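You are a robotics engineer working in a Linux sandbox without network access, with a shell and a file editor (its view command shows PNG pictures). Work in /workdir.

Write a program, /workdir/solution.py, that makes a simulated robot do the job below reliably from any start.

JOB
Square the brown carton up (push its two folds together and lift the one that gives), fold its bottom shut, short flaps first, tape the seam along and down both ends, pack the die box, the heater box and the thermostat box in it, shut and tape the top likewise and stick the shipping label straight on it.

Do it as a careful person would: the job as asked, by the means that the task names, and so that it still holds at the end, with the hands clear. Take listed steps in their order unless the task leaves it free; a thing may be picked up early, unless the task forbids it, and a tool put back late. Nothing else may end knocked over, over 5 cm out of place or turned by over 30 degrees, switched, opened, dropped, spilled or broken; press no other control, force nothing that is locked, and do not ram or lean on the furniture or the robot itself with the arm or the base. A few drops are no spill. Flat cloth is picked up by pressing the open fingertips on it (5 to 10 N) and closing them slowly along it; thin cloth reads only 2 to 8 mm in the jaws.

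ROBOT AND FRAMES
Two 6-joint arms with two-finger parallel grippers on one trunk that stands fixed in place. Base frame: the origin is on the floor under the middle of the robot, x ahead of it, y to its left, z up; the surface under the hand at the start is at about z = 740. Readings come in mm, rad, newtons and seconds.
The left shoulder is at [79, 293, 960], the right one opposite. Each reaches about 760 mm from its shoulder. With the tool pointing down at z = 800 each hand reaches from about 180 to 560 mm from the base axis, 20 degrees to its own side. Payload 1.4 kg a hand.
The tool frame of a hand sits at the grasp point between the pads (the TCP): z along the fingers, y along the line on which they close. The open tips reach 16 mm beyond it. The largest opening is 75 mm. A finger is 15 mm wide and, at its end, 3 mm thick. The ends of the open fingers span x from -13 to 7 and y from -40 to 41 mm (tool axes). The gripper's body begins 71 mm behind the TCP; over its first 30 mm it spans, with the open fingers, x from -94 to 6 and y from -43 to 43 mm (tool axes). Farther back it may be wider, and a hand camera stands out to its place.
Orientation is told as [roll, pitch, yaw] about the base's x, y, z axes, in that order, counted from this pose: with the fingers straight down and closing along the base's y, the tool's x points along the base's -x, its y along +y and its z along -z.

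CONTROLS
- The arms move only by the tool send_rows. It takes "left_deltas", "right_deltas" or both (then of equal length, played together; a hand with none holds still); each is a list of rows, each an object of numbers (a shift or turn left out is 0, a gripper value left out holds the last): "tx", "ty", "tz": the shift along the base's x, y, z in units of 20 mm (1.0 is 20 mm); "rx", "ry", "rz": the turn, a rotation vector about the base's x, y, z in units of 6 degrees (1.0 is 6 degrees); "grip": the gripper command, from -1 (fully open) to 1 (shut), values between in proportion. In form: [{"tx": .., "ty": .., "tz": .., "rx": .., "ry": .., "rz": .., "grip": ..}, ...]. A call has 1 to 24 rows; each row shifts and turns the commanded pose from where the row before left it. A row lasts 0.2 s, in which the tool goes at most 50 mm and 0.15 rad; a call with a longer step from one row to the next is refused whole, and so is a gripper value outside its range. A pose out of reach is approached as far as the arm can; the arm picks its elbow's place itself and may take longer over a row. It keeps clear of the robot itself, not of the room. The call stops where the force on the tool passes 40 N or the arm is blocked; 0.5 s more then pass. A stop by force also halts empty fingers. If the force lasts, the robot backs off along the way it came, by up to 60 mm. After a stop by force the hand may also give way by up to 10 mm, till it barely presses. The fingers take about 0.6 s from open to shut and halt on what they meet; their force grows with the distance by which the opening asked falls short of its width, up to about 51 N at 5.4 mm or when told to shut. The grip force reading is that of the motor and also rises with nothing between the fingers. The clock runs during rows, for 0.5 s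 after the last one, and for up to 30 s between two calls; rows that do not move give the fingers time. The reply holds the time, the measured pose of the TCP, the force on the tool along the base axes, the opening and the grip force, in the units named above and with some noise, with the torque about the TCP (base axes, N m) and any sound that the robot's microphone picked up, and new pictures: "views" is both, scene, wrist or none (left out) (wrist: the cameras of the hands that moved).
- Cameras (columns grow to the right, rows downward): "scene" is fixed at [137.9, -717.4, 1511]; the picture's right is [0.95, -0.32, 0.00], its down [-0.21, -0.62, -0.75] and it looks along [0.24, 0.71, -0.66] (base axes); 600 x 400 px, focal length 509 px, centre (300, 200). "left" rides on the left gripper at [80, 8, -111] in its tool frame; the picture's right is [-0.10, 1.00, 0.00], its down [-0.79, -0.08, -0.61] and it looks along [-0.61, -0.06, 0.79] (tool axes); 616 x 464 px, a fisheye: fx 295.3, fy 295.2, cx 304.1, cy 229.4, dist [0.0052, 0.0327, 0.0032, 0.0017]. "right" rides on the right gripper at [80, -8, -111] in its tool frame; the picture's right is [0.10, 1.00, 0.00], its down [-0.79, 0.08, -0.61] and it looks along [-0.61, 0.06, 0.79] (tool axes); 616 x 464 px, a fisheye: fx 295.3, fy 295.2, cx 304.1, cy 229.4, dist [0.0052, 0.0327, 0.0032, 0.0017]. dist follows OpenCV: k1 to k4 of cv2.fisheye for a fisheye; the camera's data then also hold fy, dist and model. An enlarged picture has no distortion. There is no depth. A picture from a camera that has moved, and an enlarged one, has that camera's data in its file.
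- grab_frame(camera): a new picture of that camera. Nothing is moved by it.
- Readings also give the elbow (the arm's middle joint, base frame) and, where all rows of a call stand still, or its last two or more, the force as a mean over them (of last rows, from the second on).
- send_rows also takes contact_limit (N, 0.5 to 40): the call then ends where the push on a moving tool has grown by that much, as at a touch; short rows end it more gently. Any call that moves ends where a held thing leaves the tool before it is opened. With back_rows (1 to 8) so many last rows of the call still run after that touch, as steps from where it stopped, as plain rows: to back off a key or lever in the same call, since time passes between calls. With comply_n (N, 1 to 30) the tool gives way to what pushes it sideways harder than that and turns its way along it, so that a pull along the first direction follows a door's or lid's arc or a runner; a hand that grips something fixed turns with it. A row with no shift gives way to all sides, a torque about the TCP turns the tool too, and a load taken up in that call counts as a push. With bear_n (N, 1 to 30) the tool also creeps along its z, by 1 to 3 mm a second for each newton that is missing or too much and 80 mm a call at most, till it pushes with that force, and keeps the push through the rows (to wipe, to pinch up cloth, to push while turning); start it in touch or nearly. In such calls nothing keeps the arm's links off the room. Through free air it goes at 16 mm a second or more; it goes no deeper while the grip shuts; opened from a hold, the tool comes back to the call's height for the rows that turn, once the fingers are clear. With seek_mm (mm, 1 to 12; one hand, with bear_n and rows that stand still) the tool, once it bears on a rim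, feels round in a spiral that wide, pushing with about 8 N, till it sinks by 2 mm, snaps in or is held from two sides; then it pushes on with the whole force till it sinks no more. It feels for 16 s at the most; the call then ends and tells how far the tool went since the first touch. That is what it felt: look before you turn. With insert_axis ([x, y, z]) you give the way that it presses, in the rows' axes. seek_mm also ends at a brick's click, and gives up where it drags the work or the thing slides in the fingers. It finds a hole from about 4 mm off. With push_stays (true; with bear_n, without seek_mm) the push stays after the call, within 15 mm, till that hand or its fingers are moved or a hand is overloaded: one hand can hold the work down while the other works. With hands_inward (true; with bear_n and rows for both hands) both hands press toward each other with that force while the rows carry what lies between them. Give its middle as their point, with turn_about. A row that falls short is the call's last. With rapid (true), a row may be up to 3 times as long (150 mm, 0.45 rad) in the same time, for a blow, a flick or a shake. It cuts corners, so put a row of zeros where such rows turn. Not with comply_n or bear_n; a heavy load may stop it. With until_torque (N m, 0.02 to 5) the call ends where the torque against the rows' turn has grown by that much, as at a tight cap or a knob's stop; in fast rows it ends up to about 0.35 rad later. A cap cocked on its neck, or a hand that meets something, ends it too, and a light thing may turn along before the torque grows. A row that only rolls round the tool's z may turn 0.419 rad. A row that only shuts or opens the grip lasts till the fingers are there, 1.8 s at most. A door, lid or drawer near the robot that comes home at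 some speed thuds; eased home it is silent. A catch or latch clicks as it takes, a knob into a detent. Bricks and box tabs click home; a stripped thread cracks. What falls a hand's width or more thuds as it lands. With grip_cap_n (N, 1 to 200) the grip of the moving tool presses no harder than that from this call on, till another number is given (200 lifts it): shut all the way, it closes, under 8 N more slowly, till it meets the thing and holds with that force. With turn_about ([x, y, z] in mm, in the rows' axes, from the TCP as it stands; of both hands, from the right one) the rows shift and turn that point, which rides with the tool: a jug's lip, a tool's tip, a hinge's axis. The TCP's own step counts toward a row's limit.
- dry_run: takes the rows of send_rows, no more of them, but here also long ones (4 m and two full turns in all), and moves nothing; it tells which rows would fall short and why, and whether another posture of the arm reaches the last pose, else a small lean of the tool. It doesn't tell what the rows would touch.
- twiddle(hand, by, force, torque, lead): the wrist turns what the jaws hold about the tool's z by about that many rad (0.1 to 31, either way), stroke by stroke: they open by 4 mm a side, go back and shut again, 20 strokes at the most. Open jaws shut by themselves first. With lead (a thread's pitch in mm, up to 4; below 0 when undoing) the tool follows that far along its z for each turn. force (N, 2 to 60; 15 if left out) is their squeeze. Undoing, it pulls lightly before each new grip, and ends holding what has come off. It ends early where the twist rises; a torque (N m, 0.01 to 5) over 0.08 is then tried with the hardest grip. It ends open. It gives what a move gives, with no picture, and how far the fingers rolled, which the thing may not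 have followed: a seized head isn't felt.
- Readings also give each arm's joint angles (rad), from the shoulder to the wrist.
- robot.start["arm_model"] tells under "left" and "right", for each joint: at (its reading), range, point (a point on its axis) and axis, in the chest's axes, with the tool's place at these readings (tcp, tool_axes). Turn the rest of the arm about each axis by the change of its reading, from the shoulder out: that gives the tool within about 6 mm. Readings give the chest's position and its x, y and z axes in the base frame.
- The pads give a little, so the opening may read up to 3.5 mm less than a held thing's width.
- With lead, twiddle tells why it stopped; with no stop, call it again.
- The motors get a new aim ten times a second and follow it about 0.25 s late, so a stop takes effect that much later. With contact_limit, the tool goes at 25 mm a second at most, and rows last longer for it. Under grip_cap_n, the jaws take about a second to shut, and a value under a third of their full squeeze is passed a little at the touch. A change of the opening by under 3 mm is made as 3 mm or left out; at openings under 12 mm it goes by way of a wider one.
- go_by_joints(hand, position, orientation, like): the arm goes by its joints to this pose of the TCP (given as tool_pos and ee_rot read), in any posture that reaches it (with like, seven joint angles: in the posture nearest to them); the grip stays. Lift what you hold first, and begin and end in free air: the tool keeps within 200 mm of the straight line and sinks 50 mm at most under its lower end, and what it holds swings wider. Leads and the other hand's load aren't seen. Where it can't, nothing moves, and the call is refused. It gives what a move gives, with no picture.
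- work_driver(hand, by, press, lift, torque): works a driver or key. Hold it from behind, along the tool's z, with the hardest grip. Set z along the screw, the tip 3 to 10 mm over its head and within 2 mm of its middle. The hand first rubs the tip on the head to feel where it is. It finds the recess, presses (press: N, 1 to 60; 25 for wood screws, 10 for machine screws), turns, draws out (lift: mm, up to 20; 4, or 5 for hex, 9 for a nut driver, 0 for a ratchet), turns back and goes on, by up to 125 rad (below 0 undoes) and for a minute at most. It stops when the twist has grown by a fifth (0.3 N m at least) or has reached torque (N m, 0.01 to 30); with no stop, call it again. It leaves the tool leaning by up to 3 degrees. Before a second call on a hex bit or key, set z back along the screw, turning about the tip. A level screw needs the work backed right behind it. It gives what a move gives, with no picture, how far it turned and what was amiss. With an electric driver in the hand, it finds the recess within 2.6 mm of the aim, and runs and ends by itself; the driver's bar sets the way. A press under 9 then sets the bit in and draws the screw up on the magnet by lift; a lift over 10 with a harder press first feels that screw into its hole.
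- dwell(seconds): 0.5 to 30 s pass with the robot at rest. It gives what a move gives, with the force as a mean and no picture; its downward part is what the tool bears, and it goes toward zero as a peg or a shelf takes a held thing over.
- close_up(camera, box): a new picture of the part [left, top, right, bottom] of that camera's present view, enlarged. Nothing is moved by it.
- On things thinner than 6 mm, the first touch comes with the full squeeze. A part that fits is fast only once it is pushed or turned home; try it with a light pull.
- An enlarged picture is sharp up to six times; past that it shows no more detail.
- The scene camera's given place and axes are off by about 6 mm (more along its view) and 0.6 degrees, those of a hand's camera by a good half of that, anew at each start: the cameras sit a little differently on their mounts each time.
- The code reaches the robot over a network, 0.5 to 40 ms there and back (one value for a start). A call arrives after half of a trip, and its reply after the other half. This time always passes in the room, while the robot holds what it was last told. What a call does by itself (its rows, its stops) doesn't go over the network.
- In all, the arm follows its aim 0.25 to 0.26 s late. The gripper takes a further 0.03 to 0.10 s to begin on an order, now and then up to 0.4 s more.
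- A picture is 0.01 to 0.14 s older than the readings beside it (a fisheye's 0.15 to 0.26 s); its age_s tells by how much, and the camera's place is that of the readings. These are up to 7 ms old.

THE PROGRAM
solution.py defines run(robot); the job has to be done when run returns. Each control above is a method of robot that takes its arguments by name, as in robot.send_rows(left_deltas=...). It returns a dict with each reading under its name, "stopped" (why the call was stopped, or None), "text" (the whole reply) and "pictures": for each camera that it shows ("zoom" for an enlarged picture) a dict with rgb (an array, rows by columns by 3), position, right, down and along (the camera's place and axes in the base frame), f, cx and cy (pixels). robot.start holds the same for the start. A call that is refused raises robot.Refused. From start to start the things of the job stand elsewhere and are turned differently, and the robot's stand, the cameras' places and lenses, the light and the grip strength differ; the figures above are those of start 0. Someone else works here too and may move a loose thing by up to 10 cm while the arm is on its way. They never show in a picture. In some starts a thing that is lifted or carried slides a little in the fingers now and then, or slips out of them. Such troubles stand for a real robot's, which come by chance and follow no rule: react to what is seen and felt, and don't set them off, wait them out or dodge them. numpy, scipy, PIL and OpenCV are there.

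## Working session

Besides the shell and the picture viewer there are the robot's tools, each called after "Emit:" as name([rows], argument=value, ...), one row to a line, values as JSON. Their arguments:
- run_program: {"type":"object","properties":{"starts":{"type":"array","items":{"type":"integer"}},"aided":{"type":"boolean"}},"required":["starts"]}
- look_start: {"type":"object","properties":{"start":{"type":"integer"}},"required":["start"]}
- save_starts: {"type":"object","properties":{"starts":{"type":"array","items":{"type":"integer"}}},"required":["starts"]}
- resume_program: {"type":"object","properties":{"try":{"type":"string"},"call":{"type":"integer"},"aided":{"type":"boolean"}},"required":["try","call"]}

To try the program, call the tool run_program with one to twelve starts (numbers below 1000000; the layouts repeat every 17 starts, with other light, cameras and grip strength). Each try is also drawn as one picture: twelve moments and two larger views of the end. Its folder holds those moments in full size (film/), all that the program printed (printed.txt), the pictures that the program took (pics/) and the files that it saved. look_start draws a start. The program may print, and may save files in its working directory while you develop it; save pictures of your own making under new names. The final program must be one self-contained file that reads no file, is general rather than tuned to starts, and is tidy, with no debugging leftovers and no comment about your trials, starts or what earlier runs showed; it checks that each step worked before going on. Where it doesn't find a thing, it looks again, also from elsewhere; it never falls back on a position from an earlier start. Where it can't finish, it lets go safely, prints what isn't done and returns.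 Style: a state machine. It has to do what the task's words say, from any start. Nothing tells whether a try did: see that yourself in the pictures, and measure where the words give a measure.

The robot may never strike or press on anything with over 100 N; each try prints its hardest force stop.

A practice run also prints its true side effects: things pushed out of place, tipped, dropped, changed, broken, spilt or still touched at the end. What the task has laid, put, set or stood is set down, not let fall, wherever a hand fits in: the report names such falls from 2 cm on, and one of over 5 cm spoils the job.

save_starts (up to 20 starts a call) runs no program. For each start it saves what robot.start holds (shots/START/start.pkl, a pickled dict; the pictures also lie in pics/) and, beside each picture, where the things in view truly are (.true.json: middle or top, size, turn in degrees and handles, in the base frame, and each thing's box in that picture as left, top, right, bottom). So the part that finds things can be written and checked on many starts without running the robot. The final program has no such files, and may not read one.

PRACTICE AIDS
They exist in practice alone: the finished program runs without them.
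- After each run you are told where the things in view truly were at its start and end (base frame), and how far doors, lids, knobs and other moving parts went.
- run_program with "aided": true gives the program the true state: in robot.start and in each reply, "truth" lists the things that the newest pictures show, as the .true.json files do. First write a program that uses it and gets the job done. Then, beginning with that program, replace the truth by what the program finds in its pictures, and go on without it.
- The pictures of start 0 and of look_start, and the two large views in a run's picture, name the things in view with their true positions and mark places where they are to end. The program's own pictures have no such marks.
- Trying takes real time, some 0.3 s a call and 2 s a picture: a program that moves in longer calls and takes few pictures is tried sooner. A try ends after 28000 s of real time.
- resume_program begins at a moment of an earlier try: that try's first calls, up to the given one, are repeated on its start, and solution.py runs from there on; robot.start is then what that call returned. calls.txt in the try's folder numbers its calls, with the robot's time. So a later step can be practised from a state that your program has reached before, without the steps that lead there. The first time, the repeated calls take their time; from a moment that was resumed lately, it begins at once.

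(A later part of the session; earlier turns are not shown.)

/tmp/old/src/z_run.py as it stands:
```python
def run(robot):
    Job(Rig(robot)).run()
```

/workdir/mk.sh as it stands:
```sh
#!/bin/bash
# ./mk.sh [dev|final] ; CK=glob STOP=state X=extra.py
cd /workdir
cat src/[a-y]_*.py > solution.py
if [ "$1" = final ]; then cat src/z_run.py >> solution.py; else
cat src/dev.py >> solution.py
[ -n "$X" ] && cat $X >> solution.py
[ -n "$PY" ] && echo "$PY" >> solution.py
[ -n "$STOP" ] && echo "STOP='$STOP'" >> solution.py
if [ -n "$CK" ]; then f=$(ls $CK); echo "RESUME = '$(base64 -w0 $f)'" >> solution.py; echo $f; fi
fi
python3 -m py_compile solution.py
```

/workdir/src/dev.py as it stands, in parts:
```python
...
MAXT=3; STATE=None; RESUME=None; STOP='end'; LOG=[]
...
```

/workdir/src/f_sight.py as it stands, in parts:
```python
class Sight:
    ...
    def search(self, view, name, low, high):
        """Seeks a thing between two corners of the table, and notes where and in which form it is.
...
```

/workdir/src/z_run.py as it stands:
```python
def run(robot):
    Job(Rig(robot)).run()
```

```bash
cd /workdir
tar czf bak/src_116.tgz src && PY="MAXT=40" ./mk.sh
```

```text
(no output)
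```

Emit:
run_program(starts=[46,48,50,52,53,54,56,57], aided=true)

```text
start 46: the program ran to its end; ended at 1243 s after 808 calls; force stops 0; side effects: none; picture: runs/116_start46/film.png
truly, at the start (base frame, mm): brown carton middle [390.0, -30.0, 742.0], turned -90.0 degrees; die box middle [497.0, 123.0, 760.0], turned -1.0 degrees; brown carton inside top [345.0, -30.0, 813.0], turned -90.0 degrees; heater box middle [336.0, 335.0, 758.0], turned 151.0 degrees; thermostat box middle [305.0, 233.0, 759.0], turned 179.0 degrees; shipping label middle [510.0, 245.0, 815.0], turned -90.0 degrees; brown carton left bottom flap middle [308.0, 0.0, 748.0], turned to 0.0 degrees (shut 90.0, open 0.0); brown carton front bottom flap middle [304.0, -30.0, 742.0], turned to 0.0 degrees (shut 90.0, open 0.0); brown carton left wall middle [390.0, 0.0, 748.0], turned to 2.0 degrees (shut 90.0, open 0.0); brown carton back bottom flap middle [304.0, -170.0, 751.0], turned to 0.0 degrees (shut 90.0, open 0.0); brown carton back wall middle [390.0, -170.0, 751.0], turned to 178.0 degrees (shut 90.0, open 0.0); brown carton left top flap middle [472.0, 0.0, 748.0], turned to 0.0 degrees (shut 90.0, open 0.0); brown carton front top flap middle [476.0, -30.0, 742.0], turned to 0.0 degrees (shut 90.0, open 0.0); label feeder middle [536.0, 245.0, 777.0], turned -90.0 degrees; brown carton back top flap middle [476.0, -170.0, 751.0], turned to 0.0 degrees (shut 90.0, open 0.0)
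truly, at the end (base frame, mm): brown carton middle [468.0, -88.0, 792.0], turned -66.0 degrees; shipping label middle [381.0, -135.0, 845.0], turned -158.0 degrees; red tape gun middle [421.0, -416.0, 769.0], turned 10.0 degrees; brown carton right wall middle [444.0, -211.0, 792.0], turned to 89.1 degrees (shut 90.0, open 0.0); brown carton right top flap middle [429.0, -179.0, 839.0], turned to 89.9 degrees (shut 90.0, open 0.0); brown carton back wall middle [337.0, -148.0, 792.0], turned to 90.9 degrees (shut 90.0, open 0.0); brown carton back top flap middle [370.0, -133.0, 843.0], turned to 89.9 degrees (shut 90.0, open 0.0); brown carton back bottom flap middle [370.0, -133.0, 742.0], turned to 90.0 degrees (shut 90.0, open 0.0); label feeder middle [536.0, 245.0, 777.0], turned -90.0 degrees; brown carton front top flap middle [435.0, -102.0, 843.0], turned to 90.2 degrees (shut 90.0, open 0.0); brown carton left top flap middle [377.0, -57.0, 839.0], turned to 89.9 degrees (shut 90.0, open 0.0); brown carton left wall middle [362.0, -25.0, 792.0], turned to 89.1 degrees (shut 90.0, open 0.0)
truly, parts that move: brown carton left bottom flap turns from 90 (shut) to 0 (open) degrees: 0 at the start, 0 to 141.3 on the way, 89.7 at the end; brown carton front bottom flap turns from 90 (shut) to 0 (open) degrees: 0 at the start, 0 to 90.3 on the way, 90 at the end; brown carton left wall turns from 90 (shut) to 0 (open) degrees: 2 at the start, 2 to 135 on the way, 89.1 at the end; brown carton back bottom flap turns from 90 (shut) to 0 (open) degrees: 0 at the start, 0 to 90.3 on the way, 90 at the end; brown carton back wall turns from 90 (shut) to 0 (open) degrees: 178 at the start, 45 to 178 on the way, 90.9 at the end; brown carton left top flap turns from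 90 (shut) to 0 (open) degrees: 0 at the start, 0 to 138.3 on the way, 89.9 at the end; brown carton front top flap turns from 90 (shut) to 0 (open) degrees: 0 at the start, -1.8 to 90.4 on the way, 90.2 at the end; brown carton back top flap turns from 90 (shut) to 0 (open) degrees: 0 at the start, -0.2 to 90.4 on the way, 89.9 at the end
The job is done.
calls 808 t 1244

start 48: the program ran to its end; ended at 5466 s after 1207 calls; force stops 0; side effects: none; picture: runs/116_start48/film.png
truly, at the start (base frame, mm): brown carton middle [406.0, -80.0, 742.0], turned -128.0 degrees; die box middle [263.0, 126.0, 760.0], turned -93.0 degrees; brown carton inside top [371.0, -52.0, 813.0], turned -128.0 degrees; heater box middle [387.0, 138.0, 758.0], turned 60.0 degrees; thermostat box middle [355.0, 311.0, 759.0], turned 38.0 degrees; shipping label middle [520.0, 193.0, 815.0], turned -103.0 degrees; brown carton back bottom flap middle [252.0, -136.0, 751.0], turned to 0.0 degrees (shut 90.0, open 0.0); brown carton front bottom flap middle [338.0, -26.0, 742.0], turned to 0.0 degrees (shut 90.0, open 0.0); brown carton back wall middle [320.0, -190.0, 751.0], turned to 178.0 degrees (shut 90.0, open 0.0); brown carton left bottom flap middle [360.0, -5.0, 748.0], turned to 0.0 degrees (shut 90.0, open 0.0); brown carton left wall middle [425.0, -56.0, 748.0], turned to 2.0 degrees (shut 90.0, open 0.0); label feeder middle [546.0, 187.0, 777.0], turned -103.0 degrees; brown carton back top flap middle [388.0, -243.0, 751.0], turned to 0.0 degrees (shut 90.0, open 0.0); brown carton front top flap middle [474.0, -133.0, 742.0], turned to 0.0 degrees (shut 90.0, open 0.0); brown carton left top flap middle [490.0, -107.0, 748.0], turned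 to 0.0 degrees (shut 90.0, open 0.0); leaflet middle [686.0, -141.0, 873.0], turned -91.0 degrees
truly, at the end (base frame, mm): brown carton middle [429.0, -69.0, 861.0], turned 138.0 degrees; die box middle [279.0, 159.0, 760.0], turned -91.0 degrees; brown carton inside top [381.0, -123.0, 906.0], turned 138.0 degrees; heater box middle [401.0, 222.0, 758.0], turned 60.0 degrees; thermostat box middle [355.0, 311.0, 759.0], turned 38.0 degrees; shipping label middle [520.0, 193.0, 815.0], turned -103.0 degrees; label feeder middle [546.0, 187.0, 777.0], turned -103.0 degrees; red tape gun middle [588.0, -416.0, 793.0], turned 77.0 degrees; brown carton right wall middle [304.0, -53.0, 861.0], turned to 88.0 degrees (shut 90.0, open 0.0); brown carton right bottom flap middle [330.0, -78.0, 908.0], turned to 90.0 degrees (shut 90.0, open 0.0); brown carton front bottom flap middle [406.0, -96.0, 912.0], turned to 90.3 degrees (shut 90.0, open 0.0); brown carton right top flap middle [304.0, -53.0, 779.0], turned to 0.0 degrees (shut 90.0, open 0.0); brown carton left bottom flap middle [430.0, -165.0, 908.0], turned to 90.0 degrees (shut 90.0, open 0.0); brown carton left wall middle [455.0, -189.0, 861.0], turned to 88.0 degrees (shut 90.0, open 0.0); brown carton back bottom flap middle [354.0, -146.0, 912.0], turned to 90.3 degrees (shut 90.0, open 0.0)
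truly, parts that move: brown carton back bottom flap turns from 90 (shut) to 0 (open) degrees: 0 at the start, -0.1 to 90.4 on the way, 90.3 at the end; brown carton front bottom flap turns from 90 (shut) to 0 (open) degrees: 0 at the start, 0 to 90.4 on the way, 90.3 at the end; brown carton back wall turns from 90 (shut) to 0 (open) degrees: 178 at the start, 45 to 178 on the way, 92 at the end; brown carton left bottom flap turns from 90 (shut) to 0 (open) degrees: 0 at the start, 0 to 141.2 on the way, 90 at the end; brown carton left wall turns from 90 (shut) to 0 (open) degrees: 2 at the start, 2 to 135 on the way, 88 at the end; brown carton back top flap turns from 90 (shut) to 0 (open) degrees: 0 at the start, -0.4 to 4.6 on the way, 1.5 at the end; brown carton front top flap turns from 90 (shut) to 0 (open) degrees: 0 at the start, -0.6 to 1.7 on the way, 0.2 at the end; brown carton left top flap turns from 90 (shut) to 0 (open) degrees: 0 at the start, 0 to 0.1 on the way, 0.1 at the end
tape end: the right hand was stopped: stopped in row 14 (right hand): the held thing left the tool; the commanded pose is now the measured one
ready gun: can't find the tape gun
ready gun: can't find the tape gun
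ready gun: can't find the tape gun
ready gun: can't find the tape gun
ready gun: can't find the tape gun
ready gun: can't find the tape gun
ready gun: can't find the tape gun
ready gun: can't find the tape gun
ready gun: can't find the tape gun
ready gun: can't find the tape gun
ready gun: can't find the tape gun
ready gun: can't find the tape gun
ready gun: can't find the tape gun
return gun: can't find the tape gun
return gun: can't find the tape gun
return gun: can't find the tape gun
return gun: can't find the tape gun
return gun: can't find the tape gun
return gun: can't find the tape gun
return gun: can't find the tape gun
return gun: can't find the tape gun
return gun: can't find the tape gun
return gun: can't find the tape gun
return gun: can't find the tape gun
return gun: can't find the tape gun
return gun: can't find the tape gun
return gun: can't find the tape gun
Not done: tape the bottom, pack the boxes, shut the top, tape the top, stick the label on straight, put the tape gun back
calls 1207 t 5466

start 50: the program ran to its end; ended at 1532 s after 938 calls; force stops 0; side effects: none; picture: runs/116_start50/film.png
truly, at the start (base frame, mm): brown carton middle [350.0, -191.0, 742.0], turned -90.0 degrees; die box middle [265.0, 36.0, 760.0], turned 179.0 degrees; brown carton inside top [306.0, -191.0, 813.0], turned -90.0 degrees; heater box middle [318.0, 165.0, 758.0], turned -80.0 degrees; thermostat box middle [375.0, -19.0, 759.0], turned -168.0 degrees; shipping label middle [455.0, 161.0, 815.0], turned -82.0 degrees; label feeder middle [480.0, 165.0, 777.0], turned -82.0 degrees; brown carton left wall middle [350.0, -161.0, 748.0], turned to 2.0 degrees (shut 90.0, open 0.0); brown carton left bottom flap middle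 [268.0, -161.0, 748.0], turned to 0.0 degrees (shut 90.0, open 0.0); brown carton front bottom flap middle [264.0, -191.0, 742.0], turned to 0.0 degrees (shut 90.0, open 0.0); brown carton back wall middle [351.0, -331.0, 751.0], turned to 178.0 degrees (shut 90.0, open 0.0); brown carton back bottom flap middle [265.0, -331.0, 751.0], turned to 0.0 degrees (shut 90.0, open 0.0); brown carton left top flap middle [433.0, -160.0, 748.0], turned to 0.0 degrees (shut 90.0, open 0.0); brown carton front top flap middle [437.0, -190.0, 742.0], turned to 0.0 degrees (shut 90.0, open 0.0); brown carton back top flap middle [437.0, -330.0, 751.0], turned to 0.0 degrees (shut 90.0, open 0.0); leaflet middle [633.0, -262.0, 873.0], turned -88.0 degrees
truly, at the end (base frame, mm): brown carton middle [439.0, -90.0, 792.0], turned -65.0 degrees; shipping label middle [351.0, -138.0, 845.0], turned -156.0 degrees; red tape gun middle [330.0, -563.0, 769.0], turned 25.0 degrees; label feeder middle [480.0, 165.0, 777.0], turned -82.0 degrees; brown carton left top flap middle [347.0, -61.0, 839.0], turned to 89.8 degrees (shut 90.0, open 0.0); brown carton left wall middle [332.0, -29.0, 792.0], turned to 88.9 degrees (shut 90.0, open 0.0); brown carton front top flap middle [407.0, -105.0, 843.0], turned to 90.2 degrees (shut 90.0, open 0.0); brown carton back top flap middle [342.0, -137.0, 843.0], turned to 89.8 degrees (shut 90.0, open 0.0); brown carton right wall middle [417.0, -213.0, 792.0], turned to 88.9 degrees (shut 90.0, open 0.0); brown carton right top flap middle [402.0, -181.0, 839.0], turned to 89.8 degrees (shut 90.0, open 0.0)
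truly, parts that move: brown carton left wall turns from 90 (shut) to 0 (open) degrees: 2 at the start, 2 to 135 on the way, 88.9 at the end; brown carton left bottom flap turns from 90 (shut) to 0 (open) degrees: 0 at the start, 0 to 141.4 on the way, 89.7 at the end; brown carton front bottom flap turns from 90 (shut) to 0 (open) degrees: 0 at the start, 0 to 90.4 on the way, 90 at the end; brown carton back wall turns from 90 (shut) to 0 (open) degrees: 178 at the start, 45 to 178 on the way, 91.1 at the end; brown carton back bottom flap turns from 90 (shut) to 0 (open) degrees: 0 at the start, 0 to 90.3 on the way, 90 at the end; brown carton left top flap turns from 90 (shut) to 0 (open) degrees: 0 at the start, 0 to 138.3 on the way, 89.8 at the end; brown carton front top flap turns from 90 (shut) to 0 (open) degrees: 0 at the start, -3.2 to 90.4 on the way, 90.2 at the end; brown carton back top flap turns from 90 (shut) to 0 (open) degrees: 0 at the start, -3.2 to 90.4 on the way, 89.8 at the end
tape end: the right hand was stopped: stopped in row 14 (right hand): the held thing left the tool; the commanded pose is now the measured one
check tape: the tape isn't on the seam
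tape end: the right hand was stopped: stopped in row 10 (right hand): the held thing left the tool; the commanded pose is now the measured one
check tape: the tape isn't on the seam
tape end: the right hand was stopped: stopped in row 5 (right hand): the held thing left the tool; the commanded pose is now the measured one
check tape: the tape isn't on the seam
The job is done.
calls 938 t 1532

start 52: the program ran to its end; ended at 1366 s after 878 calls; force stops 0; side effects: none; picture: runs/116_start52/film.png
truly, at the start (base frame, mm): die box middle [400.0, 52.0, 760.0], turned 10.0 degrees; brown carton inside top [439.0, -148.0, 813.0], turned -108.0 degrees; heater box middle [386.0, 271.0, 758.0], turned 19.0 degrees; thermostat box middle [522.0, 66.0, 759.0], turned 10.0 degrees; shipping label middle [509.0, 266.0, 815.0], turned -96.0 degrees; brown carton front bottom flap middle [399.0, -136.0, 742.0], turned to 0.0 degrees (shut 90.0, open 0.0); brown carton left bottom flap middle [412.0, -108.0, 748.0], turned to 0.0 degrees (shut 90.0, open 0.0); brown carton back bottom flap middle [356.0, -269.0, 751.0], turned to 0.0 degrees (shut 90.0, open 0.0); brown carton right bottom flap middle [350.0, -298.0, 744.0], turned to -0.0 degrees (shut 90.0, open 0.0); brown carton left wall middle [490.0, -134.0, 748.0], turned to 2.0 degrees (shut 90.0, open 0.0); brown carton back wall middle [438.0, -295.0, 751.0], turned to 178.0 degrees (shut 90.0, open 0.0); label feeder middle [535.0, 263.0, 777.0], turned -96.0 degrees; brown carton left top flap middle [569.0, -159.0, 748.0], turned to 0.0 degrees (shut 90.0, open 0.0); brown carton front top flap middle [563.0, -189.0, 742.0], turned to 0.0 degrees (shut 90.0, open 0.0); brown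 carton back top flap middle [520.0, -322.0, 751.0], turned to 0.0 degrees (shut 90.0, open 0.0)
truly, at the end (base frame, mm): brown carton middle [494.0, -116.0, 792.0], turned -88.0 degrees; shipping label middle [397.0, -125.0, 845.0], turned -178.0 degrees
truly, parts that move: brown carton front bottom flap turns from 90 (shut) to 0 (open) degrees: 0 at the start, 0 to 90.4 on the way, 90 at the end; brown carton left bottom flap turns from 90 (shut) to 0 (open) degrees: 0 at the start, 0 to 140.2 on the way, 89.7 at the end; brown carton back bottom flap turns from 90 (shut) to 0 (open) degrees: 0 at the start, 0 to 90.3 on the way, 90 at the end; brown carton right bottom flap turns from 90 (shut) to 0 (open) degrees: -0 at the start, -0 to 140.4 on the way, 89.7 at the end; brown carton left wall turns from 90 (shut) to 0 (open) degrees: 2 at the start, 2 to 135 on the way, 89.1 at the end; brown carton back wall turns from 90 (shut) to 0 (open) degrees: 178 at the start, 45 to 178 on the way, 90.9 at the end; brown carton left top flap turns from 90 (shut) to 0 (open) degrees: 0 at the start, 0 to 138.6 on the way, 90 at the end; brown carton front top flap turns from 90 (shut) to 0 (open) degrees: 0 at the start, -2 to 90.4 on the way, 90.3 at the end
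The job is done.
calls 878 t 1366

start 53: the program ran to its end; ended at 1327 s after 855 calls; force stops 0; side effects: none; picture: runs/116_start53/film.png
truly, at the start (base frame, mm): brown carton middle [430.0, -14.0, 742.0], turned -98.0 degrees; die box middle [592.0, 103.0, 760.0], turned -47.0 degrees; brown carton inside top [386.0, -8.0, 813.0], turned -98.0 degrees; heater box middle [343.0, 170.0, 758.0], turned -16.0 degrees; thermostat box middle [296.0, 374.0, 759.0], turned -28.0 degrees; shipping label middle [463.0, 330.0, 815.0], turned -116.0 degrees; brown carton back bottom flap middle [327.0, -142.0, 751.0], turned to 0.0 degrees (shut 90.0, open 0.0); brown carton front bottom flap middle [345.0, -3.0, 742.0], turned to 0.0 degrees (shut 90.0, open 0.0); brown carton left bottom flap middle [353.0, 26.0, 748.0], turned to 0.0 degrees (shut 90.0, open 0.0); brown carton back wall middle [412.0, -153.0, 751.0], turned to 178.0 degrees (shut 90.0, open 0.0); brown carton left wall middle [434.0, 16.0, 748.0], turned to 2.0 degrees (shut 90.0, open 0.0); label feeder middle [486.0, 319.0, 777.0], turned -116.0 degrees; brown carton back top flap middle [498.0, -164.0, 751.0], turned to 0.0 degrees (shut 90.0, open 0.0); brown carton front top flap middle [516.0, -26.0, 742.0], turned to 0.0 degrees (shut 90.0, open 0.0); brown carton left top flap middle [516.0, 5.0, 748.0], turned to 0.0 degrees (shut 90.0, open 0.0); red tape gun middle [392.0, -423.0, 769.0], turned 6.0 degrees
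truly, at the end (base frame, mm): brown carton middle [478.0, -116.0, 792.0], turned -90.0 degrees; shipping label middle [373.0, -127.0, 845.0], turned 177.0 degrees; red tape gun middle [386.0, -421.0, 769.0], turned 6.0 degrees; label feeder middle [491.0, 318.0, 777.0], turned -116.0 degrees; brown carton right wall middle [405.0, -219.0, 792.0], turned to 88.9 degrees (shut 90.0, open 0.0); brown carton right top flap middle [405.0, -183.0, 839.0], turned to 90.0 degrees (shut 90.0, open 0.0); brown carton back top flap middle [370.0, -118.0, 843.0], turned to 90.3 degrees (shut 90.0, open 0.0); brown carton back wall middle [334.0, -118.0, 792.0], turned to 91.1 degrees (shut 90.0, open 0.0); brown carton front top flap middle [442.0, -116.0, 843.0], turned to 90.3 degrees (shut 90.0, open 0.0); brown carton left wall middle [406.0, -15.0, 792.0], turned to 88.9 degrees (shut 90.0, open 0.0); brown carton left top flap middle [407.0, -51.0, 839.0], turned to 90.0 degrees (shut 90.0, open 0.0); leaflet middle [718.0, -209.0, 873.0], turned -97.0 degrees
truly, parts that move: brown carton back bottom flap turns from 90 (shut) to 0 (open) degrees: 0 at the start, -0.4 to 90.4 on the way, 90 at the end; brown carton front bottom flap turns from 90 (shut) to 0 (open) degrees: 0 at the start, 0 to 90.4 on the way, 90 at the end; brown carton left bottom flap turns from 90 (shut) to 0 (open) degrees: 0 at the start, 0 to 140.8 on the way, 89.7 at the end; brown carton back wall turns from 90 (shut) to 0 (open) degrees: 178 at the start, 45 to 178 on the way, 91.1 at the end; brown carton left wall turns from 90 (shut) to 0 (open) degrees: 2 at the start, 2 to 135 on the way, 88.9 at the end; brown carton back top flap turns from 90 (shut) to 0 (open) degrees: 0 at the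 start, -1.4 to 90.4 on the way, 90.3 at the end; brown carton front top flap turns from 90 (shut) to 0 (open) degrees: 0 at the start, -0.9 to 90.4 on the way, 90.3 at the end; brown carton left top flap turns from 90 (shut) to 0 (open) degrees: 0 at the start, 0 to 138.4 on the way, 90 at the end
make room: the heater box is no longer where it was
fold long flap: the left and right hand was stopped: stopped in row 13 (left hand): the arm was blocked (hand on something outside); the commanded pose is now the measured one
The job is done.
calls 855 t 1327

start 54: the program ran to its end; ended at 1342 s after 853 calls; force stops 0; side effects: none; picture: runs/116_start54/film.png
truly, at the start (base frame, mm): brown carton middle [361.0, -120.0, 742.0], turned -126.0 degrees; die box middle [385.0, 82.0, 760.0], turned -60.0 degrees; brown carton inside top [324.0, -94.0, 813.0], turned -126.0 degrees; heater box middle [282.0, 313.0, 758.0], turned -129.0 degrees; thermostat box middle [363.0, 203.0, 759.0], turned -85.0 degrees; shipping label middle [493.0, 151.0, 815.0], turned -90.0 degrees; brown carton left bottom flap middle [311.0, -48.0, 748.0], turned to 0.0 degrees (shut 90.0, open 0.0); brown carton left wall middle [378.0, -96.0, 748.0], turned to 2.0 degrees (shut 90.0, open 0.0); brown carton front bottom flap middle [290.0, -70.0, 742.0], turned to 0.0 degrees (shut 90.0, open 0.0); brown carton left top flap middle [445.0, -144.0, 748.0], turned to 0.0 degrees (shut 90.0, open 0.0); brown carton front top flap middle [431.0, -170.0, 742.0], turned to 0.0 degrees (shut 90.0, open 0.0); brown carton back bottom flap middle [209.0, -184.0, 751.0], turned to 0.0 degrees (shut 90.0, open 0.0); brown carton back wall middle [279.0, -234.0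, 751.0], turned to 178.0 degrees (shut 90.0, open 0.0); brown carton back top flap middle [350.0, -284.0, 751.0], turned to 0.0 degrees (shut 90.0, open 0.0); label feeder middle [519.0, 151.0, 777.0], turned -90.0 degrees; red tape gun middle [440.0, -451.0, 769.0], turned -2.0 degrees
truly, at the end (base frame, mm): brown carton middle [453.0, -95.0, 792.0], turned -66.0 degrees; shipping label middle [365.0, -134.0, 845.0], turned -157.0 degrees; red tape gun middle [452.0, -454.0, 769.0], turned -1.0 degrees; brown carton right wall middle [428.0, -219.0, 792.0], turned to 89.0 degrees (shut 90.0, open 0.0); brown carton right top flap middle [414.0, -186.0, 839.0], turned to 89.9 degrees (shut 90.0, open 0.0); brown carton back wall middle [322.0, -155.0, 792.0], turned to 91.0 degrees (shut 90.0, open 0.0); brown carton back top flap middle [355.0, -141.0, 843.0], turned to 90.1 degrees (shut 90.0, open 0.0); brown carton back bottom flap middle [355.0, -141.0, 742.0], turned to 90.0 degrees (shut 90.0, open 0.0); brown carton front top flap middle [421.0, -110.0, 843.0], turned to 90.2 degrees (shut 90.0, open 0.0); label feeder middle [520.0, 151.0, 777.0], turned -90.0 degrees; brown carton left top flap middle [362.0, -64.0, 839.0], turned to 89.9 degrees (shut 90.0, open 0.0); leaflet middle [734.0, -255.0, 873.0], turned -90.0 degrees; brown carton left wall middle [347.0, -32.0, 792.0], turned to 89.0 degrees (shut 90.0, open 0.0)
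truly, parts that move: brown carton left bottom flap turns from 90 (shut) to 0 (open) degrees: 0 at the start, 0 to 140.5 on the way, 89.7 at the end; brown carton left wall turns from 90 (shut) to 0 (open) degrees: 2 at the start, 2 to 135 on the way, 89 at the end; brown carton front bottom flap turns from 90 (shut) to 0 (open) degrees: 0 at the start, 0 to 90.4 on the way, 90 at the end; brown carton left top flap turns from 90 (shut) to 0 (open) degrees: 0 at the start, 0 to 138.4 on the way, 89.9 at the end; brown carton front top flap turns from 90 (shut) to 0 (open) degrees: 0 at the start, -1.6 to 90.4 on the way, 90.2 at the end; brown carton back bottom flap turns from 90 (shut) to 0 (open) degrees: 0 at the start, 0 to 90.3 on the way, 90 at the end; brown carton back wall turns from 90 (shut) to 0 (open) degrees: 178 at the start, 45 to 178 on the way, 91 at the end; brown carton back top flap turns from 90 (shut) to 0 (open) degrees: 0 at the start, 0 to 90.4 on the way, 90.1 at the end
tape end: the right hand was stopped: stopped in row 24 (right hand): the held thing left the tool; the commanded pose is now the measured one
pack: the heater box is no longer where it was
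The job is done.
calls 853 t 1342

start 56: the program ran to its end; ended at 1343 s after 847 calls; force stops 0; side effects: none; picture: runs/116_start56/film.png
truly, at the start (base frame, mm): brown carton middle [368.0, -143.0, 742.0], turned -84.0 degrees; die box middle [306.0, 45.0, 760.0], turned 86.0 degrees; brown carton inside top [323.0, -148.0, 813.0], turned -84.0 degrees; heater box middle [243.0, 207.0, 758.0], turned 63.0 degrees; thermostat box middle [463.0, 58.0, 759.0], turned -14.0 degrees; shipping label middle [462.0, 190.0, 815.0], turned -101.0 degrees; brown carton left wall middle [364.0, -113.0, 748.0], turned to 2.0 degrees (shut 90.0, open 0.0); brown carton left bottom flap middle [282.0, -122.0, 748.0], turned to 0.0 degrees (shut 90.0, open 0.0); brown carton front bottom flap middle [282.0, -152.0, 742.0], turned to 0.0 degrees (shut 90.0, open 0.0); brown carton back wall middle [383.0, -282.0, 751.0], turned to 178.0 degrees (shut 90.0, open 0.0); brown carton left top flap middle [446.0, -103.0, 748.0], turned to 0.0 degrees (shut 90.0, open 0.0); brown carton front top flap middle [453.0, -133.0, 742.0], turned to 0.0 degrees (shut 90.0, open 0.0); brown carton back bottom flap middle [298.0, -291.0, 751.0], turned to 0.0 degrees (shut 90.0, open 0.0); brown carton back top flap middle [469.0, -272.0, 751.0], turned to 0.0 degrees (shut 90.0, open 0.0); label feeder middle [488.0, 185.0, 777.0], turned -101.0 degrees; leaflet middle [716.0, -250.0, 873.0], turned -87.0 degrees
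truly, at the end (base frame, mm): brown carton middle [459.0, -95.0, 792.0], turned -69.0 degrees; shipping label middle [369.0, -136.0, 845.0], turned -161.0 degrees; red tape gun middle [416.0, -549.0, 769.0], turned 17.0 degrees; brown carton right wall middle [428.0, -216.0, 792.0], turned to 88.9 degrees (shut 90.0, open 0.0); label feeder middle [488.0, 185.0, 777.0], turned -101.0 degrees; brown carton right top flap middle [415.0, -183.0, 839.0], turned to 89.9 degrees (shut 90.0, open 0.0); brown carton left top flap middle [369.0, -59.0, 839.0], turned to 89.9 degrees (shut 90.0, open 0.0); brown carton back wall middle [325.0, -147.0, 792.0], turned to 91.1 degrees (shut 90.0, open 0.0); brown carton left wall middle [356.0, -26.0, 792.0], turned to 88.9 degrees (shut 90.0, open 0.0); brown carton back top flap middle [359.0, -135.0, 843.0], turned to 90.0 degrees (shut 90.0, open 0.0)
truly, parts that move: brown carton left wall turns from 90 (shut) to 0 (open) degrees: 2 at the start, 2 to 135 on the way, 88.9 at the end; brown carton left bottom flap turns from 90 (shut) to 0 (open) degrees: 0 at the start, 0 to 140.8 on the way, 89.7 at the end; brown carton front bottom flap turns from 90 (shut) to 0 (open) degrees: 0 at the start, 0 to 90.4 on the way, 90 at the end; brown carton back wall turns from 90 (shut) to 0 (open) degrees: 178 at the start, 45 to 178 on the way, 91.1 at the end; brown carton left top flap turns from 90 (shut) to 0 (open) degrees: 0 at the start, 0 to 138.4 on the way, 89.9 at the end; brown carton front top flap turns from 90 (shut) to 0 (open) degrees: 0 at the start, -0.7 to 90.4 on the way, 90.2 at the end; brown carton back bottom flap turns from 90 (shut) to 0 (open) degrees: 0 at the start, -0.1 to 90.3 on the way, 90 at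 the end; brown carton back top flap turns from 90 (shut) to 0 (open) degrees: 0 at the start, -0.7 to 90.4 on the way, 90 at the end
square up: the carton doesn't open
The job is done.
calls 847 t 1343

start 57: the program ran to its end; ended at 1455 s after 885 calls; force stops 0; side effects: none; picture: runs/116_start57/film.png
truly, at the start (base frame, mm): brown carton middle [443.0, -40.0, 742.0], turned -69.0 degrees; die box middle [438.0, 140.0, 760.0], turned -147.0 degrees; brown carton inside top [402.0, -55.0, 813.0], turned -69.0 degrees; heater box middle [418.0, 330.0, 758.0], turned -87.0 degrees; thermostat box middle [602.0, 91.0, 759.0], turned -126.0 degrees; shipping label middle [577.0, 272.0, 815.0], turned -53.0 degrees; brown carton left bottom flap middle [356.0, -41.0, 748.0], turned to 0.0 degrees (shut 90.0, open 0.0); brown carton front bottom flap middle [363.0, -70.0, 742.0], turned to 0.0 degrees (shut 90.0, open 0.0); brown carton left wall middle [433.0, -11.0, 748.0], turned to 2.0 degrees (shut 90.0, open 0.0); brown carton back bottom flap middle [412.0, -201.0, 751.0], turned to 0.0 degrees (shut 90.0, open 0.0); brown carton back wall middle [493.0, -171.0, 751.0], turned to 178.0 degrees (shut 90.0, open 0.0); brown carton left top flap middle [510.0, 18.0, 748.0], turned to 0.0 degrees (shut 90.0, open 0.0); brown carton front top flap middle [524.0, -9.0, 742.0], turned to 0.0 degrees (shut 90.0, open 0.0); brown carton back top flap middle [573.0, -140.0, 751.0], turned to 0.0 degrees (shut 90.0, open 0.0); label feeder middle [598.0, 288.0, 777.0], turned -53.0 degrees; red tape gun middle [523.0, -363.0, 769.0], turned 23.0 degrees
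truly, at the end (base frame, mm): brown carton middle [483.0, -89.0, 792.0], turned -68.0 degrees; shipping label middle [392.0, -129.0, 846.0], turned -158.0 degrees; red tape gun middle [531.0, -364.0, 769.0], turned 23.0 degrees; label feeder middle [598.0, 288.0, 777.0], turned -53.0 degrees
truly, parts that move: brown carton left bottom flap turns from 90 (shut) to 0 (open) degrees: 0 at the start, 0 to 141.3 on the way, 89.7 at the end; brown carton front bottom flap turns from 90 (shut) to 0 (open) degrees: 0 at the start, 0 to 90.4 on the way, 90 at the end; brown carton left wall turns from 90 (shut) to 0 (open) degrees: 2 at the start, 2 to 135 on the way, 88.9 at the end; brown carton back bottom flap turns from 90 (shut) to 0 (open) degrees: 0 at the start, 0 to 90.3 on the way, 90 at the end; brown carton back wall turns from 90 (shut) to 0 (open) degrees: 178 at the start, 45 to 178 on the way, 91.1 at the end; brown carton left top flap turns from 90 (shut) to 0 (open) degrees: 0 at the start, 0 to 138.4 on the way, 89.9 at the end; brown carton front top flap turns from 90 (shut) to 0 (open) degrees: 0 at the start, -1.5 to 90.4 on the way, 90.2 at the end; brown carton back top flap turns from 90 (shut) to 0 (open) degrees: 0 at the start, -0.5 to 90.4 on the way, 90.1 at the end
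tape end: the right hand was stopped: stopped in row 23 (right hand): the held thing left the tool; the commanded pose is now the measured one
The job is done.
calls 885 t 1455
```

```bash
cd /workdir; ls; wc -l src/*.py; grep -n -E "pic#|TROUBLE" runs/116_start48/log.txt | head -120
```

```text
__pycache__
bak
dev
mk.sh
pics
runs
shots
solution.py
src
start0
tools
   114 src/a_geo.py
   301 src/b_arm.py
   209 src/c_things.py
   143 src/d_space.py
   114 src/dev.py
   267 src/e_see.py
   233 src/f_sight.py
   346 src/g_skill.py
   767 src/h_job.py
    12 src/survey.py
     2 src/z_run.py
  2508 total
3:[2] pic#1 scene C[406,-80,742]y-128t0
5:[4] pic#2 left C[406,-80,742]y-128t0
6:[5] pic#3 right C[406,-80,742]y-128t0
8:[7] pic#4 left C[406,-80,742]y-128t0
9:[8] pic#5 right C[406,-80,742]y-128t0
11:[10] pic#6 left C[406,-80,742]y-128t0
12:[11] pic#7 right C[406,-80,742]y-128t0
14:[13] pic#8 left C[406,-80,742]y-128t0
15:[14] pic#9 right C[406,-80,742]y-128t0
18:[16] pic#10 scene C[406,-80,742]y-128t0
21:[18] pic#11 right C[406,-80,742]y-128t0
40:[35] pic#12 scene C[406,-80,742]y-128t0
44:[37] pic#13 scene C[406,-80,742]y-128t0
47:[39] pic#14 left C[406,-80,742]y-128t0
63:[53] pic#15 scene C[406,-80,742]y-128t0
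67:[56] pic#16 left C[406,-80,742]y-128t0
86:[72] pic#17 scene C[406,-80,742]y-128t0
88:[73] pic#18 scene C[406,-80,742]y-128t0
92:[76] pic#19 left C[406,-80,742]y-128t0
93:[77] pic#20 right C[406,-80,742]y-128t0
105:[88] pic#21 scene C[372,-66,742]y-89t0
108:[90] pic#22 left C[372,-66,742]y-89t0
109:[91] pic#23 right C[372,-66,742]y-89t0
137:[118] pic#24 scene C[383,-64,742]y-85t0 lw=84
140:[119] pic#25 scene C[383,-64,742]y-85t0 lw=84
144:[122] pic#26 left C[383,-64,742]y-85t0 lw=84
145:[123] pic#27 right C[383,-64,742]y-85t0 lw=84
155:[132] pic#28 scene C[285,-129,861]y-83t90 lw=85
158:[133] pic#29 scene C[285,-129,861]y-83t90 lw=85
162:[136] pic#30 left C[285,-129,861]y-83t90 lw=85
163:[137] pic#31 right C[285,-129,861]y-83t90 lw=85
170:[143] pic#32 scene C[313,-124,861]y-91t90 lw=92
174:[146] pic#33 left C[313,-124,861]y-91t90 lw=92
175:[147] pic#34 right C[313,-124,861]y-91t90 lw=92
186:[156] pic#35 scene C[313,-119,861]y-91t90 lb=53 lw=90
189:[158] pic#36 left C[313,-119,861]y-91t90 lb=53 lw=90
190:[159] pic#37 right C[313,-119,861]y-91t90 lb=53 lw=90
200:[167] pic#38 scene C[315,-119,861]y-91t90 lb=53 lw=88 rb=58
203:[169] pic#39 left C[315,-119,861]y-91t90 lb=53 lw=88 rb=58
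204:[170] pic#40 right C[315,-119,861]y-91t90 lb=53 lw=88 rb=58
212:[177] pic#41 scene C[315,-116,861]y-92t90 lb=85 lw=88 rb=84
215:[179] pic#42 left C[315,-116,861]y-92t90 lb=85 lw=88 rb=84
216:[180] pic#43 right C[315,-116,861]y-92t90 lb=85 lw=88 rb=84
226:[189] pic#44 scene C[327,-173,861]y-48t90 lb=84 lw=87 rb=84
230:[192] pic#45 left C[327,-173,861]y-48t90 lb=84 lw=87 rb=84
231:[193] pic#46 right C[327,-173,861]y-48t90 lb=84 lw=87 rb=84
246:[206] pic#47 scene C[332,-172,861]y-48t90 fb=49 lb=88 lw=88 rb=85
249:[208] pic#48 left C[332,-172,861]y-48t90 fb=49 lb=88 lw=88 rb=85
250:[209] pic#49 right C[332,-172,861]y-48t90 fb=49 lb=88 lw=88 rb=85
263:[220] pic#50 scene C[333,-174,861]y-47t90 fb=53 kb=49 lb=88 lw=88 rb=88
266:[222] pic#51 scene C[333,-174,861]y-47t90 fb=53 kb=49 lb=88 lw=88 rb=88
270:[225] pic#52 right C[333,-174,861]y-47t90 fb=53 kb=49 lb=88 lw=88 rb=88
280:[235] pic#53 left C[333,-174,861]y-47t90 fb=53 kb=49 lb=88 lw=88 rb=88
281:[236] pic#54 scene C[333,-174,861]y-47t90 fb=53 kb=49 lb=88 lw=88 rb=88
283:[237] pic#55 left C[333,-174,861]y-47t90 fb=53 kb=49 lb=88 lw=88 rb=88
331:[274] pic#56 scene C[330,-176,861]y-46t90 fb=90 kb=90 lb=90 lw=88
335:[275] pic#57 scene C[330,-176,861]y-46t90 fb=90 kb=90 lb=90 lw=88
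338:[277] pic#58 left C[330,-176,861]y-46t90 fb=90 kb=90 lb=90 lw=88 rb=90
339:[278] pic#59 right C[330,-176,861]y-46t90 fb=90 kb=90 lb=90 lw=88 rb=90
347:[285] pic#60 scene C[338,-75,861]y-135t90 fb=90 kb=90 lb=90 lw=88 rb=90
350:[287] pic#61 left C[338,-75,861]y-135t90 fb=90 kb=90 lb=90 lw=88 rb=90
351:[288] pic#62 right C[338,-75,861]y-135t90 fb=90 kb=90 lb=90 lw=88 rb=90
359:[295] pic#63 scene C[434,-69,861]y141t90 fb=90 kb=90 lb=90 lw=88 rb=90
362:[297] pic#64 left C[434,-69,861]y141t90 fb=90 kb=90 lb=90 lw=88 rb=90
363:[298] pic#65 right C[434,-69,861]y141t90 fb=90 kb=90 lb=90 lw=88 rb=90
371:[305] pic#66 scene C[441,-77,861]y130t90 fb=90 kb=90 lb=90 lw=88 rb=90
374:[307] pic#67 left C[441,-77,861]y130t90 fb=90 kb=90 lb=90 lw=88 rb=90
375:[308] pic#68 right C[441,-77,861]y130t90 fb=90 kb=90 lb=90 lw=88 rb=90
384:[316] pic#69 scene C[437,-75,861]y137t90 fb=90 kb=90 lb=90 lw=88 rb=90
387:[318] pic#70 scene C[437,-75,861]y137t90 fb=90 kb=90 lb=90 lw=88 rb=90
391:[321] pic#71 right C[437,-75,861]y137t90 fb=90 kb=90 lb=90 rb=90
400:[330] pic#72 left C[437,-75,861]y137t90 fb=90 kb=90 lb=90 lw=88 rb=90
401:[331] pic#73 scene C[437,-75,861]y137t90 fb=90 kb=90 lb=90 lw=88 rb=90
403:[332] pic#74 left C[437,-75,861]y137t90 fb=90 kb=90 lb=90 lw=88 rb=90
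438:TROUBLE the right hand was stopped: stopped in row 14 (right hand): the held thing left the tool; the commanded pose is now the measured one ['tape_end:2161', 'put:1585', 'approach:736', 'travel:721', 'move:2418', 'move:377', 'send:413']
443:[359] pic#75 scene C[429,-69,861]y138t90 fb=90 kb=90 lb=90 lw=88 rb=90
445:[361] pic#76 scene C[429,-69,861]y138t90 fb=90 kb=90 lb=90 lw=88 rb=90
447:[363] pic#77 right C[429,-69,861]y138t90 fb=90 kb=90 lb=90 lw=88 rb=90
448:[364] pic#78 right C[429,-69,861]y138t90 fb=90 kb=90 lb=90 lw=88 rb=90
450:[366] pic#79 right C[429,-69,861]y138t90 fb=90 kb=90 lb=90 lw=88 rb=90
452:[368] pic#80 scene C[429,-69,861]y138t90 fb=90 kb=90 lb=90 lw=88 rb=90
454:[370] pic#81 left C[429,-69,861]y138t90 fb=90 kb=90 lb=90 lw=88 rb=90
456:[372] pic#82 left C[429,-69,861]y138t90 fb=90 kb=90 lb=90 lw=88 rb=90
458:[374] pic#83 left C[429,-69,861]y138t90 fb=90 kb=90 lb=90 lw=88 rb=90
460:[376] pic#84 left C[429,-69,861]y138t90 fb=90 kb=90 lb=90 lw=88 rb=90
462:[378] pic#85 left C[429,-69,861]y138t90 fb=90 kb=90 lb=90 lw=88 rb=90
464:[380] pic#86 left C[429,-69,861]y138t90 fb=90 kb=90 lb=90 lw=88 rb=90
466:[382] pic#87 right C[429,-69,861]y138t90 fb=90 kb=90 lb=90 lw=88 rb=90
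469:[384] pic#88 right C[429,-69,861]y138t90 fb=90 lw=88 rb=90
483:[396] pic#89 scene C[429,-69,861]y138t90 fb=90 lb=90 lw=88 rb=90
484:[397] pic#90 scene C[429,-69,861]y138t90 fb=90 lb=90 lw=88 rb=90
486:[399] pic#91 right C[429,-69,861]y138t90 fb=90 kb=90 lb=90 lw=88 rb=90
487:[400] pic#92 right C[429,-69,861]y138t90 fb=90 kb=90 lb=90 lw=88 rb=90
489:[402] pic#93 right C[429,-69,861]y138t90 fb=90 kb=90 lb=90 lw=88 rb=90
491:[404] pic#94 left C[429,-69,861]y138t90 fb=90 kb=90 lb=90 lw=88 rb=90
493:[406] pic#95 scene C[429,-69,861]y138t90 fb=90 kb=90 lb=90 lw=88 rb=90
495:[408] pic#96 left C[429,-69,861]y138t90 fb=90 kb=90 lb=90 lw=88 rb=90
497:[410] pic#97 left C[429,-69,861]y138t90 fb=90 kb=90 lb=90 lw=88 rb=90
499:[412] pic#98 left C[429,-69,861]y138t90 fb=90 kb=90 lb=90 lw=88 rb=90
501:[414] pic#99 left C[429,-69,861]y138t90 fb=90 kb=90 lb=90 lw=88 rb=90
503:[416] pic#100 left C[429,-69,861]y138t90 fb=90 kb=90 lb=90 lw=88 rb=90
505:[418] pic#101 left C[429,-69,861]y138t90 fb=90 kb=90 lb=90 lw=88 rb=90
507:[420] pic#102 right C[429,-69,861]y138t90 fb=90 kb=90 lb=90 lw=88 rb=90
509:[422] pic#103 right C[429,-69,861]y138t90 fb=90 kb=90 lb=90 lw=88 rb=90
511:[424] pic#104 right C[429,-69,861]y138t90 fb=90 kb=90 lb=90 lw=88 rb=90
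513:TROUBLE can't find the tape gun ['ready_gun:1838', 'find_gun:1825']
516:[426] pic#105 scene C[429,-69,861]y138t90 fb=90 kb=90 lb=90 lw=88 rb=90
517:[427] pic#106 scene C[429,-69,861]y138t90 fb=90 kb=90 lb=90 lw=88 rb=90
519:[429] pic#107 right C[429,-69,861]y138t90 fb=90 kb=90 lb=90 lw=88 rb=90
520:[430] pic#108 right C[429,-69,861]y138t90 fb=90 kb=90 lb=90 lw=88 rb=90
522:[432] pic#109 right C[429,-69,861]y138t90 fb=90 kb=90 lb=90 lw=88 rb=90
524:[434] pic#110 left C[429,-69,861]y138t90 fb=90 kb=90 lb=90 lw=88 rb=90
526:[436] pic#111 scene C[429,-69,861]y138t90 fb=90 kb=90 lb=90 lw=88 rb=90
528:[438] pic#112 left C[429,-69,861]y138t90 fb=90 kb=90 lb=90 lw=88 rb=90
530:[440] pic#113 left C[429,-69,861]y138t90 fb=90 kb=90 lb=90 lw=88 rb=90
532:[442] pic#114 left C[429,-69,861]y138t90 fb=90 kb=90 lb=90 lw=88 rb=90
534:[444] pic#115 left C[429,-69,861]y138t90 fb=90 kb=90 lb=90 lw=88 rb=90
536:[446] pic#116 left C[429,-69,861]y138t90 fb=90 kb=90 lb=90 lw=88 rb=90
538:[448] pic#117 left C[429,-69,861]y138t90 fb=90 kb=90 lb=90 lw=88 rb=90
540:[450] pic#118 right C[429,-69,861]y138t90 fb=90 kb=90 lb=90 lw=88 rb=90
```

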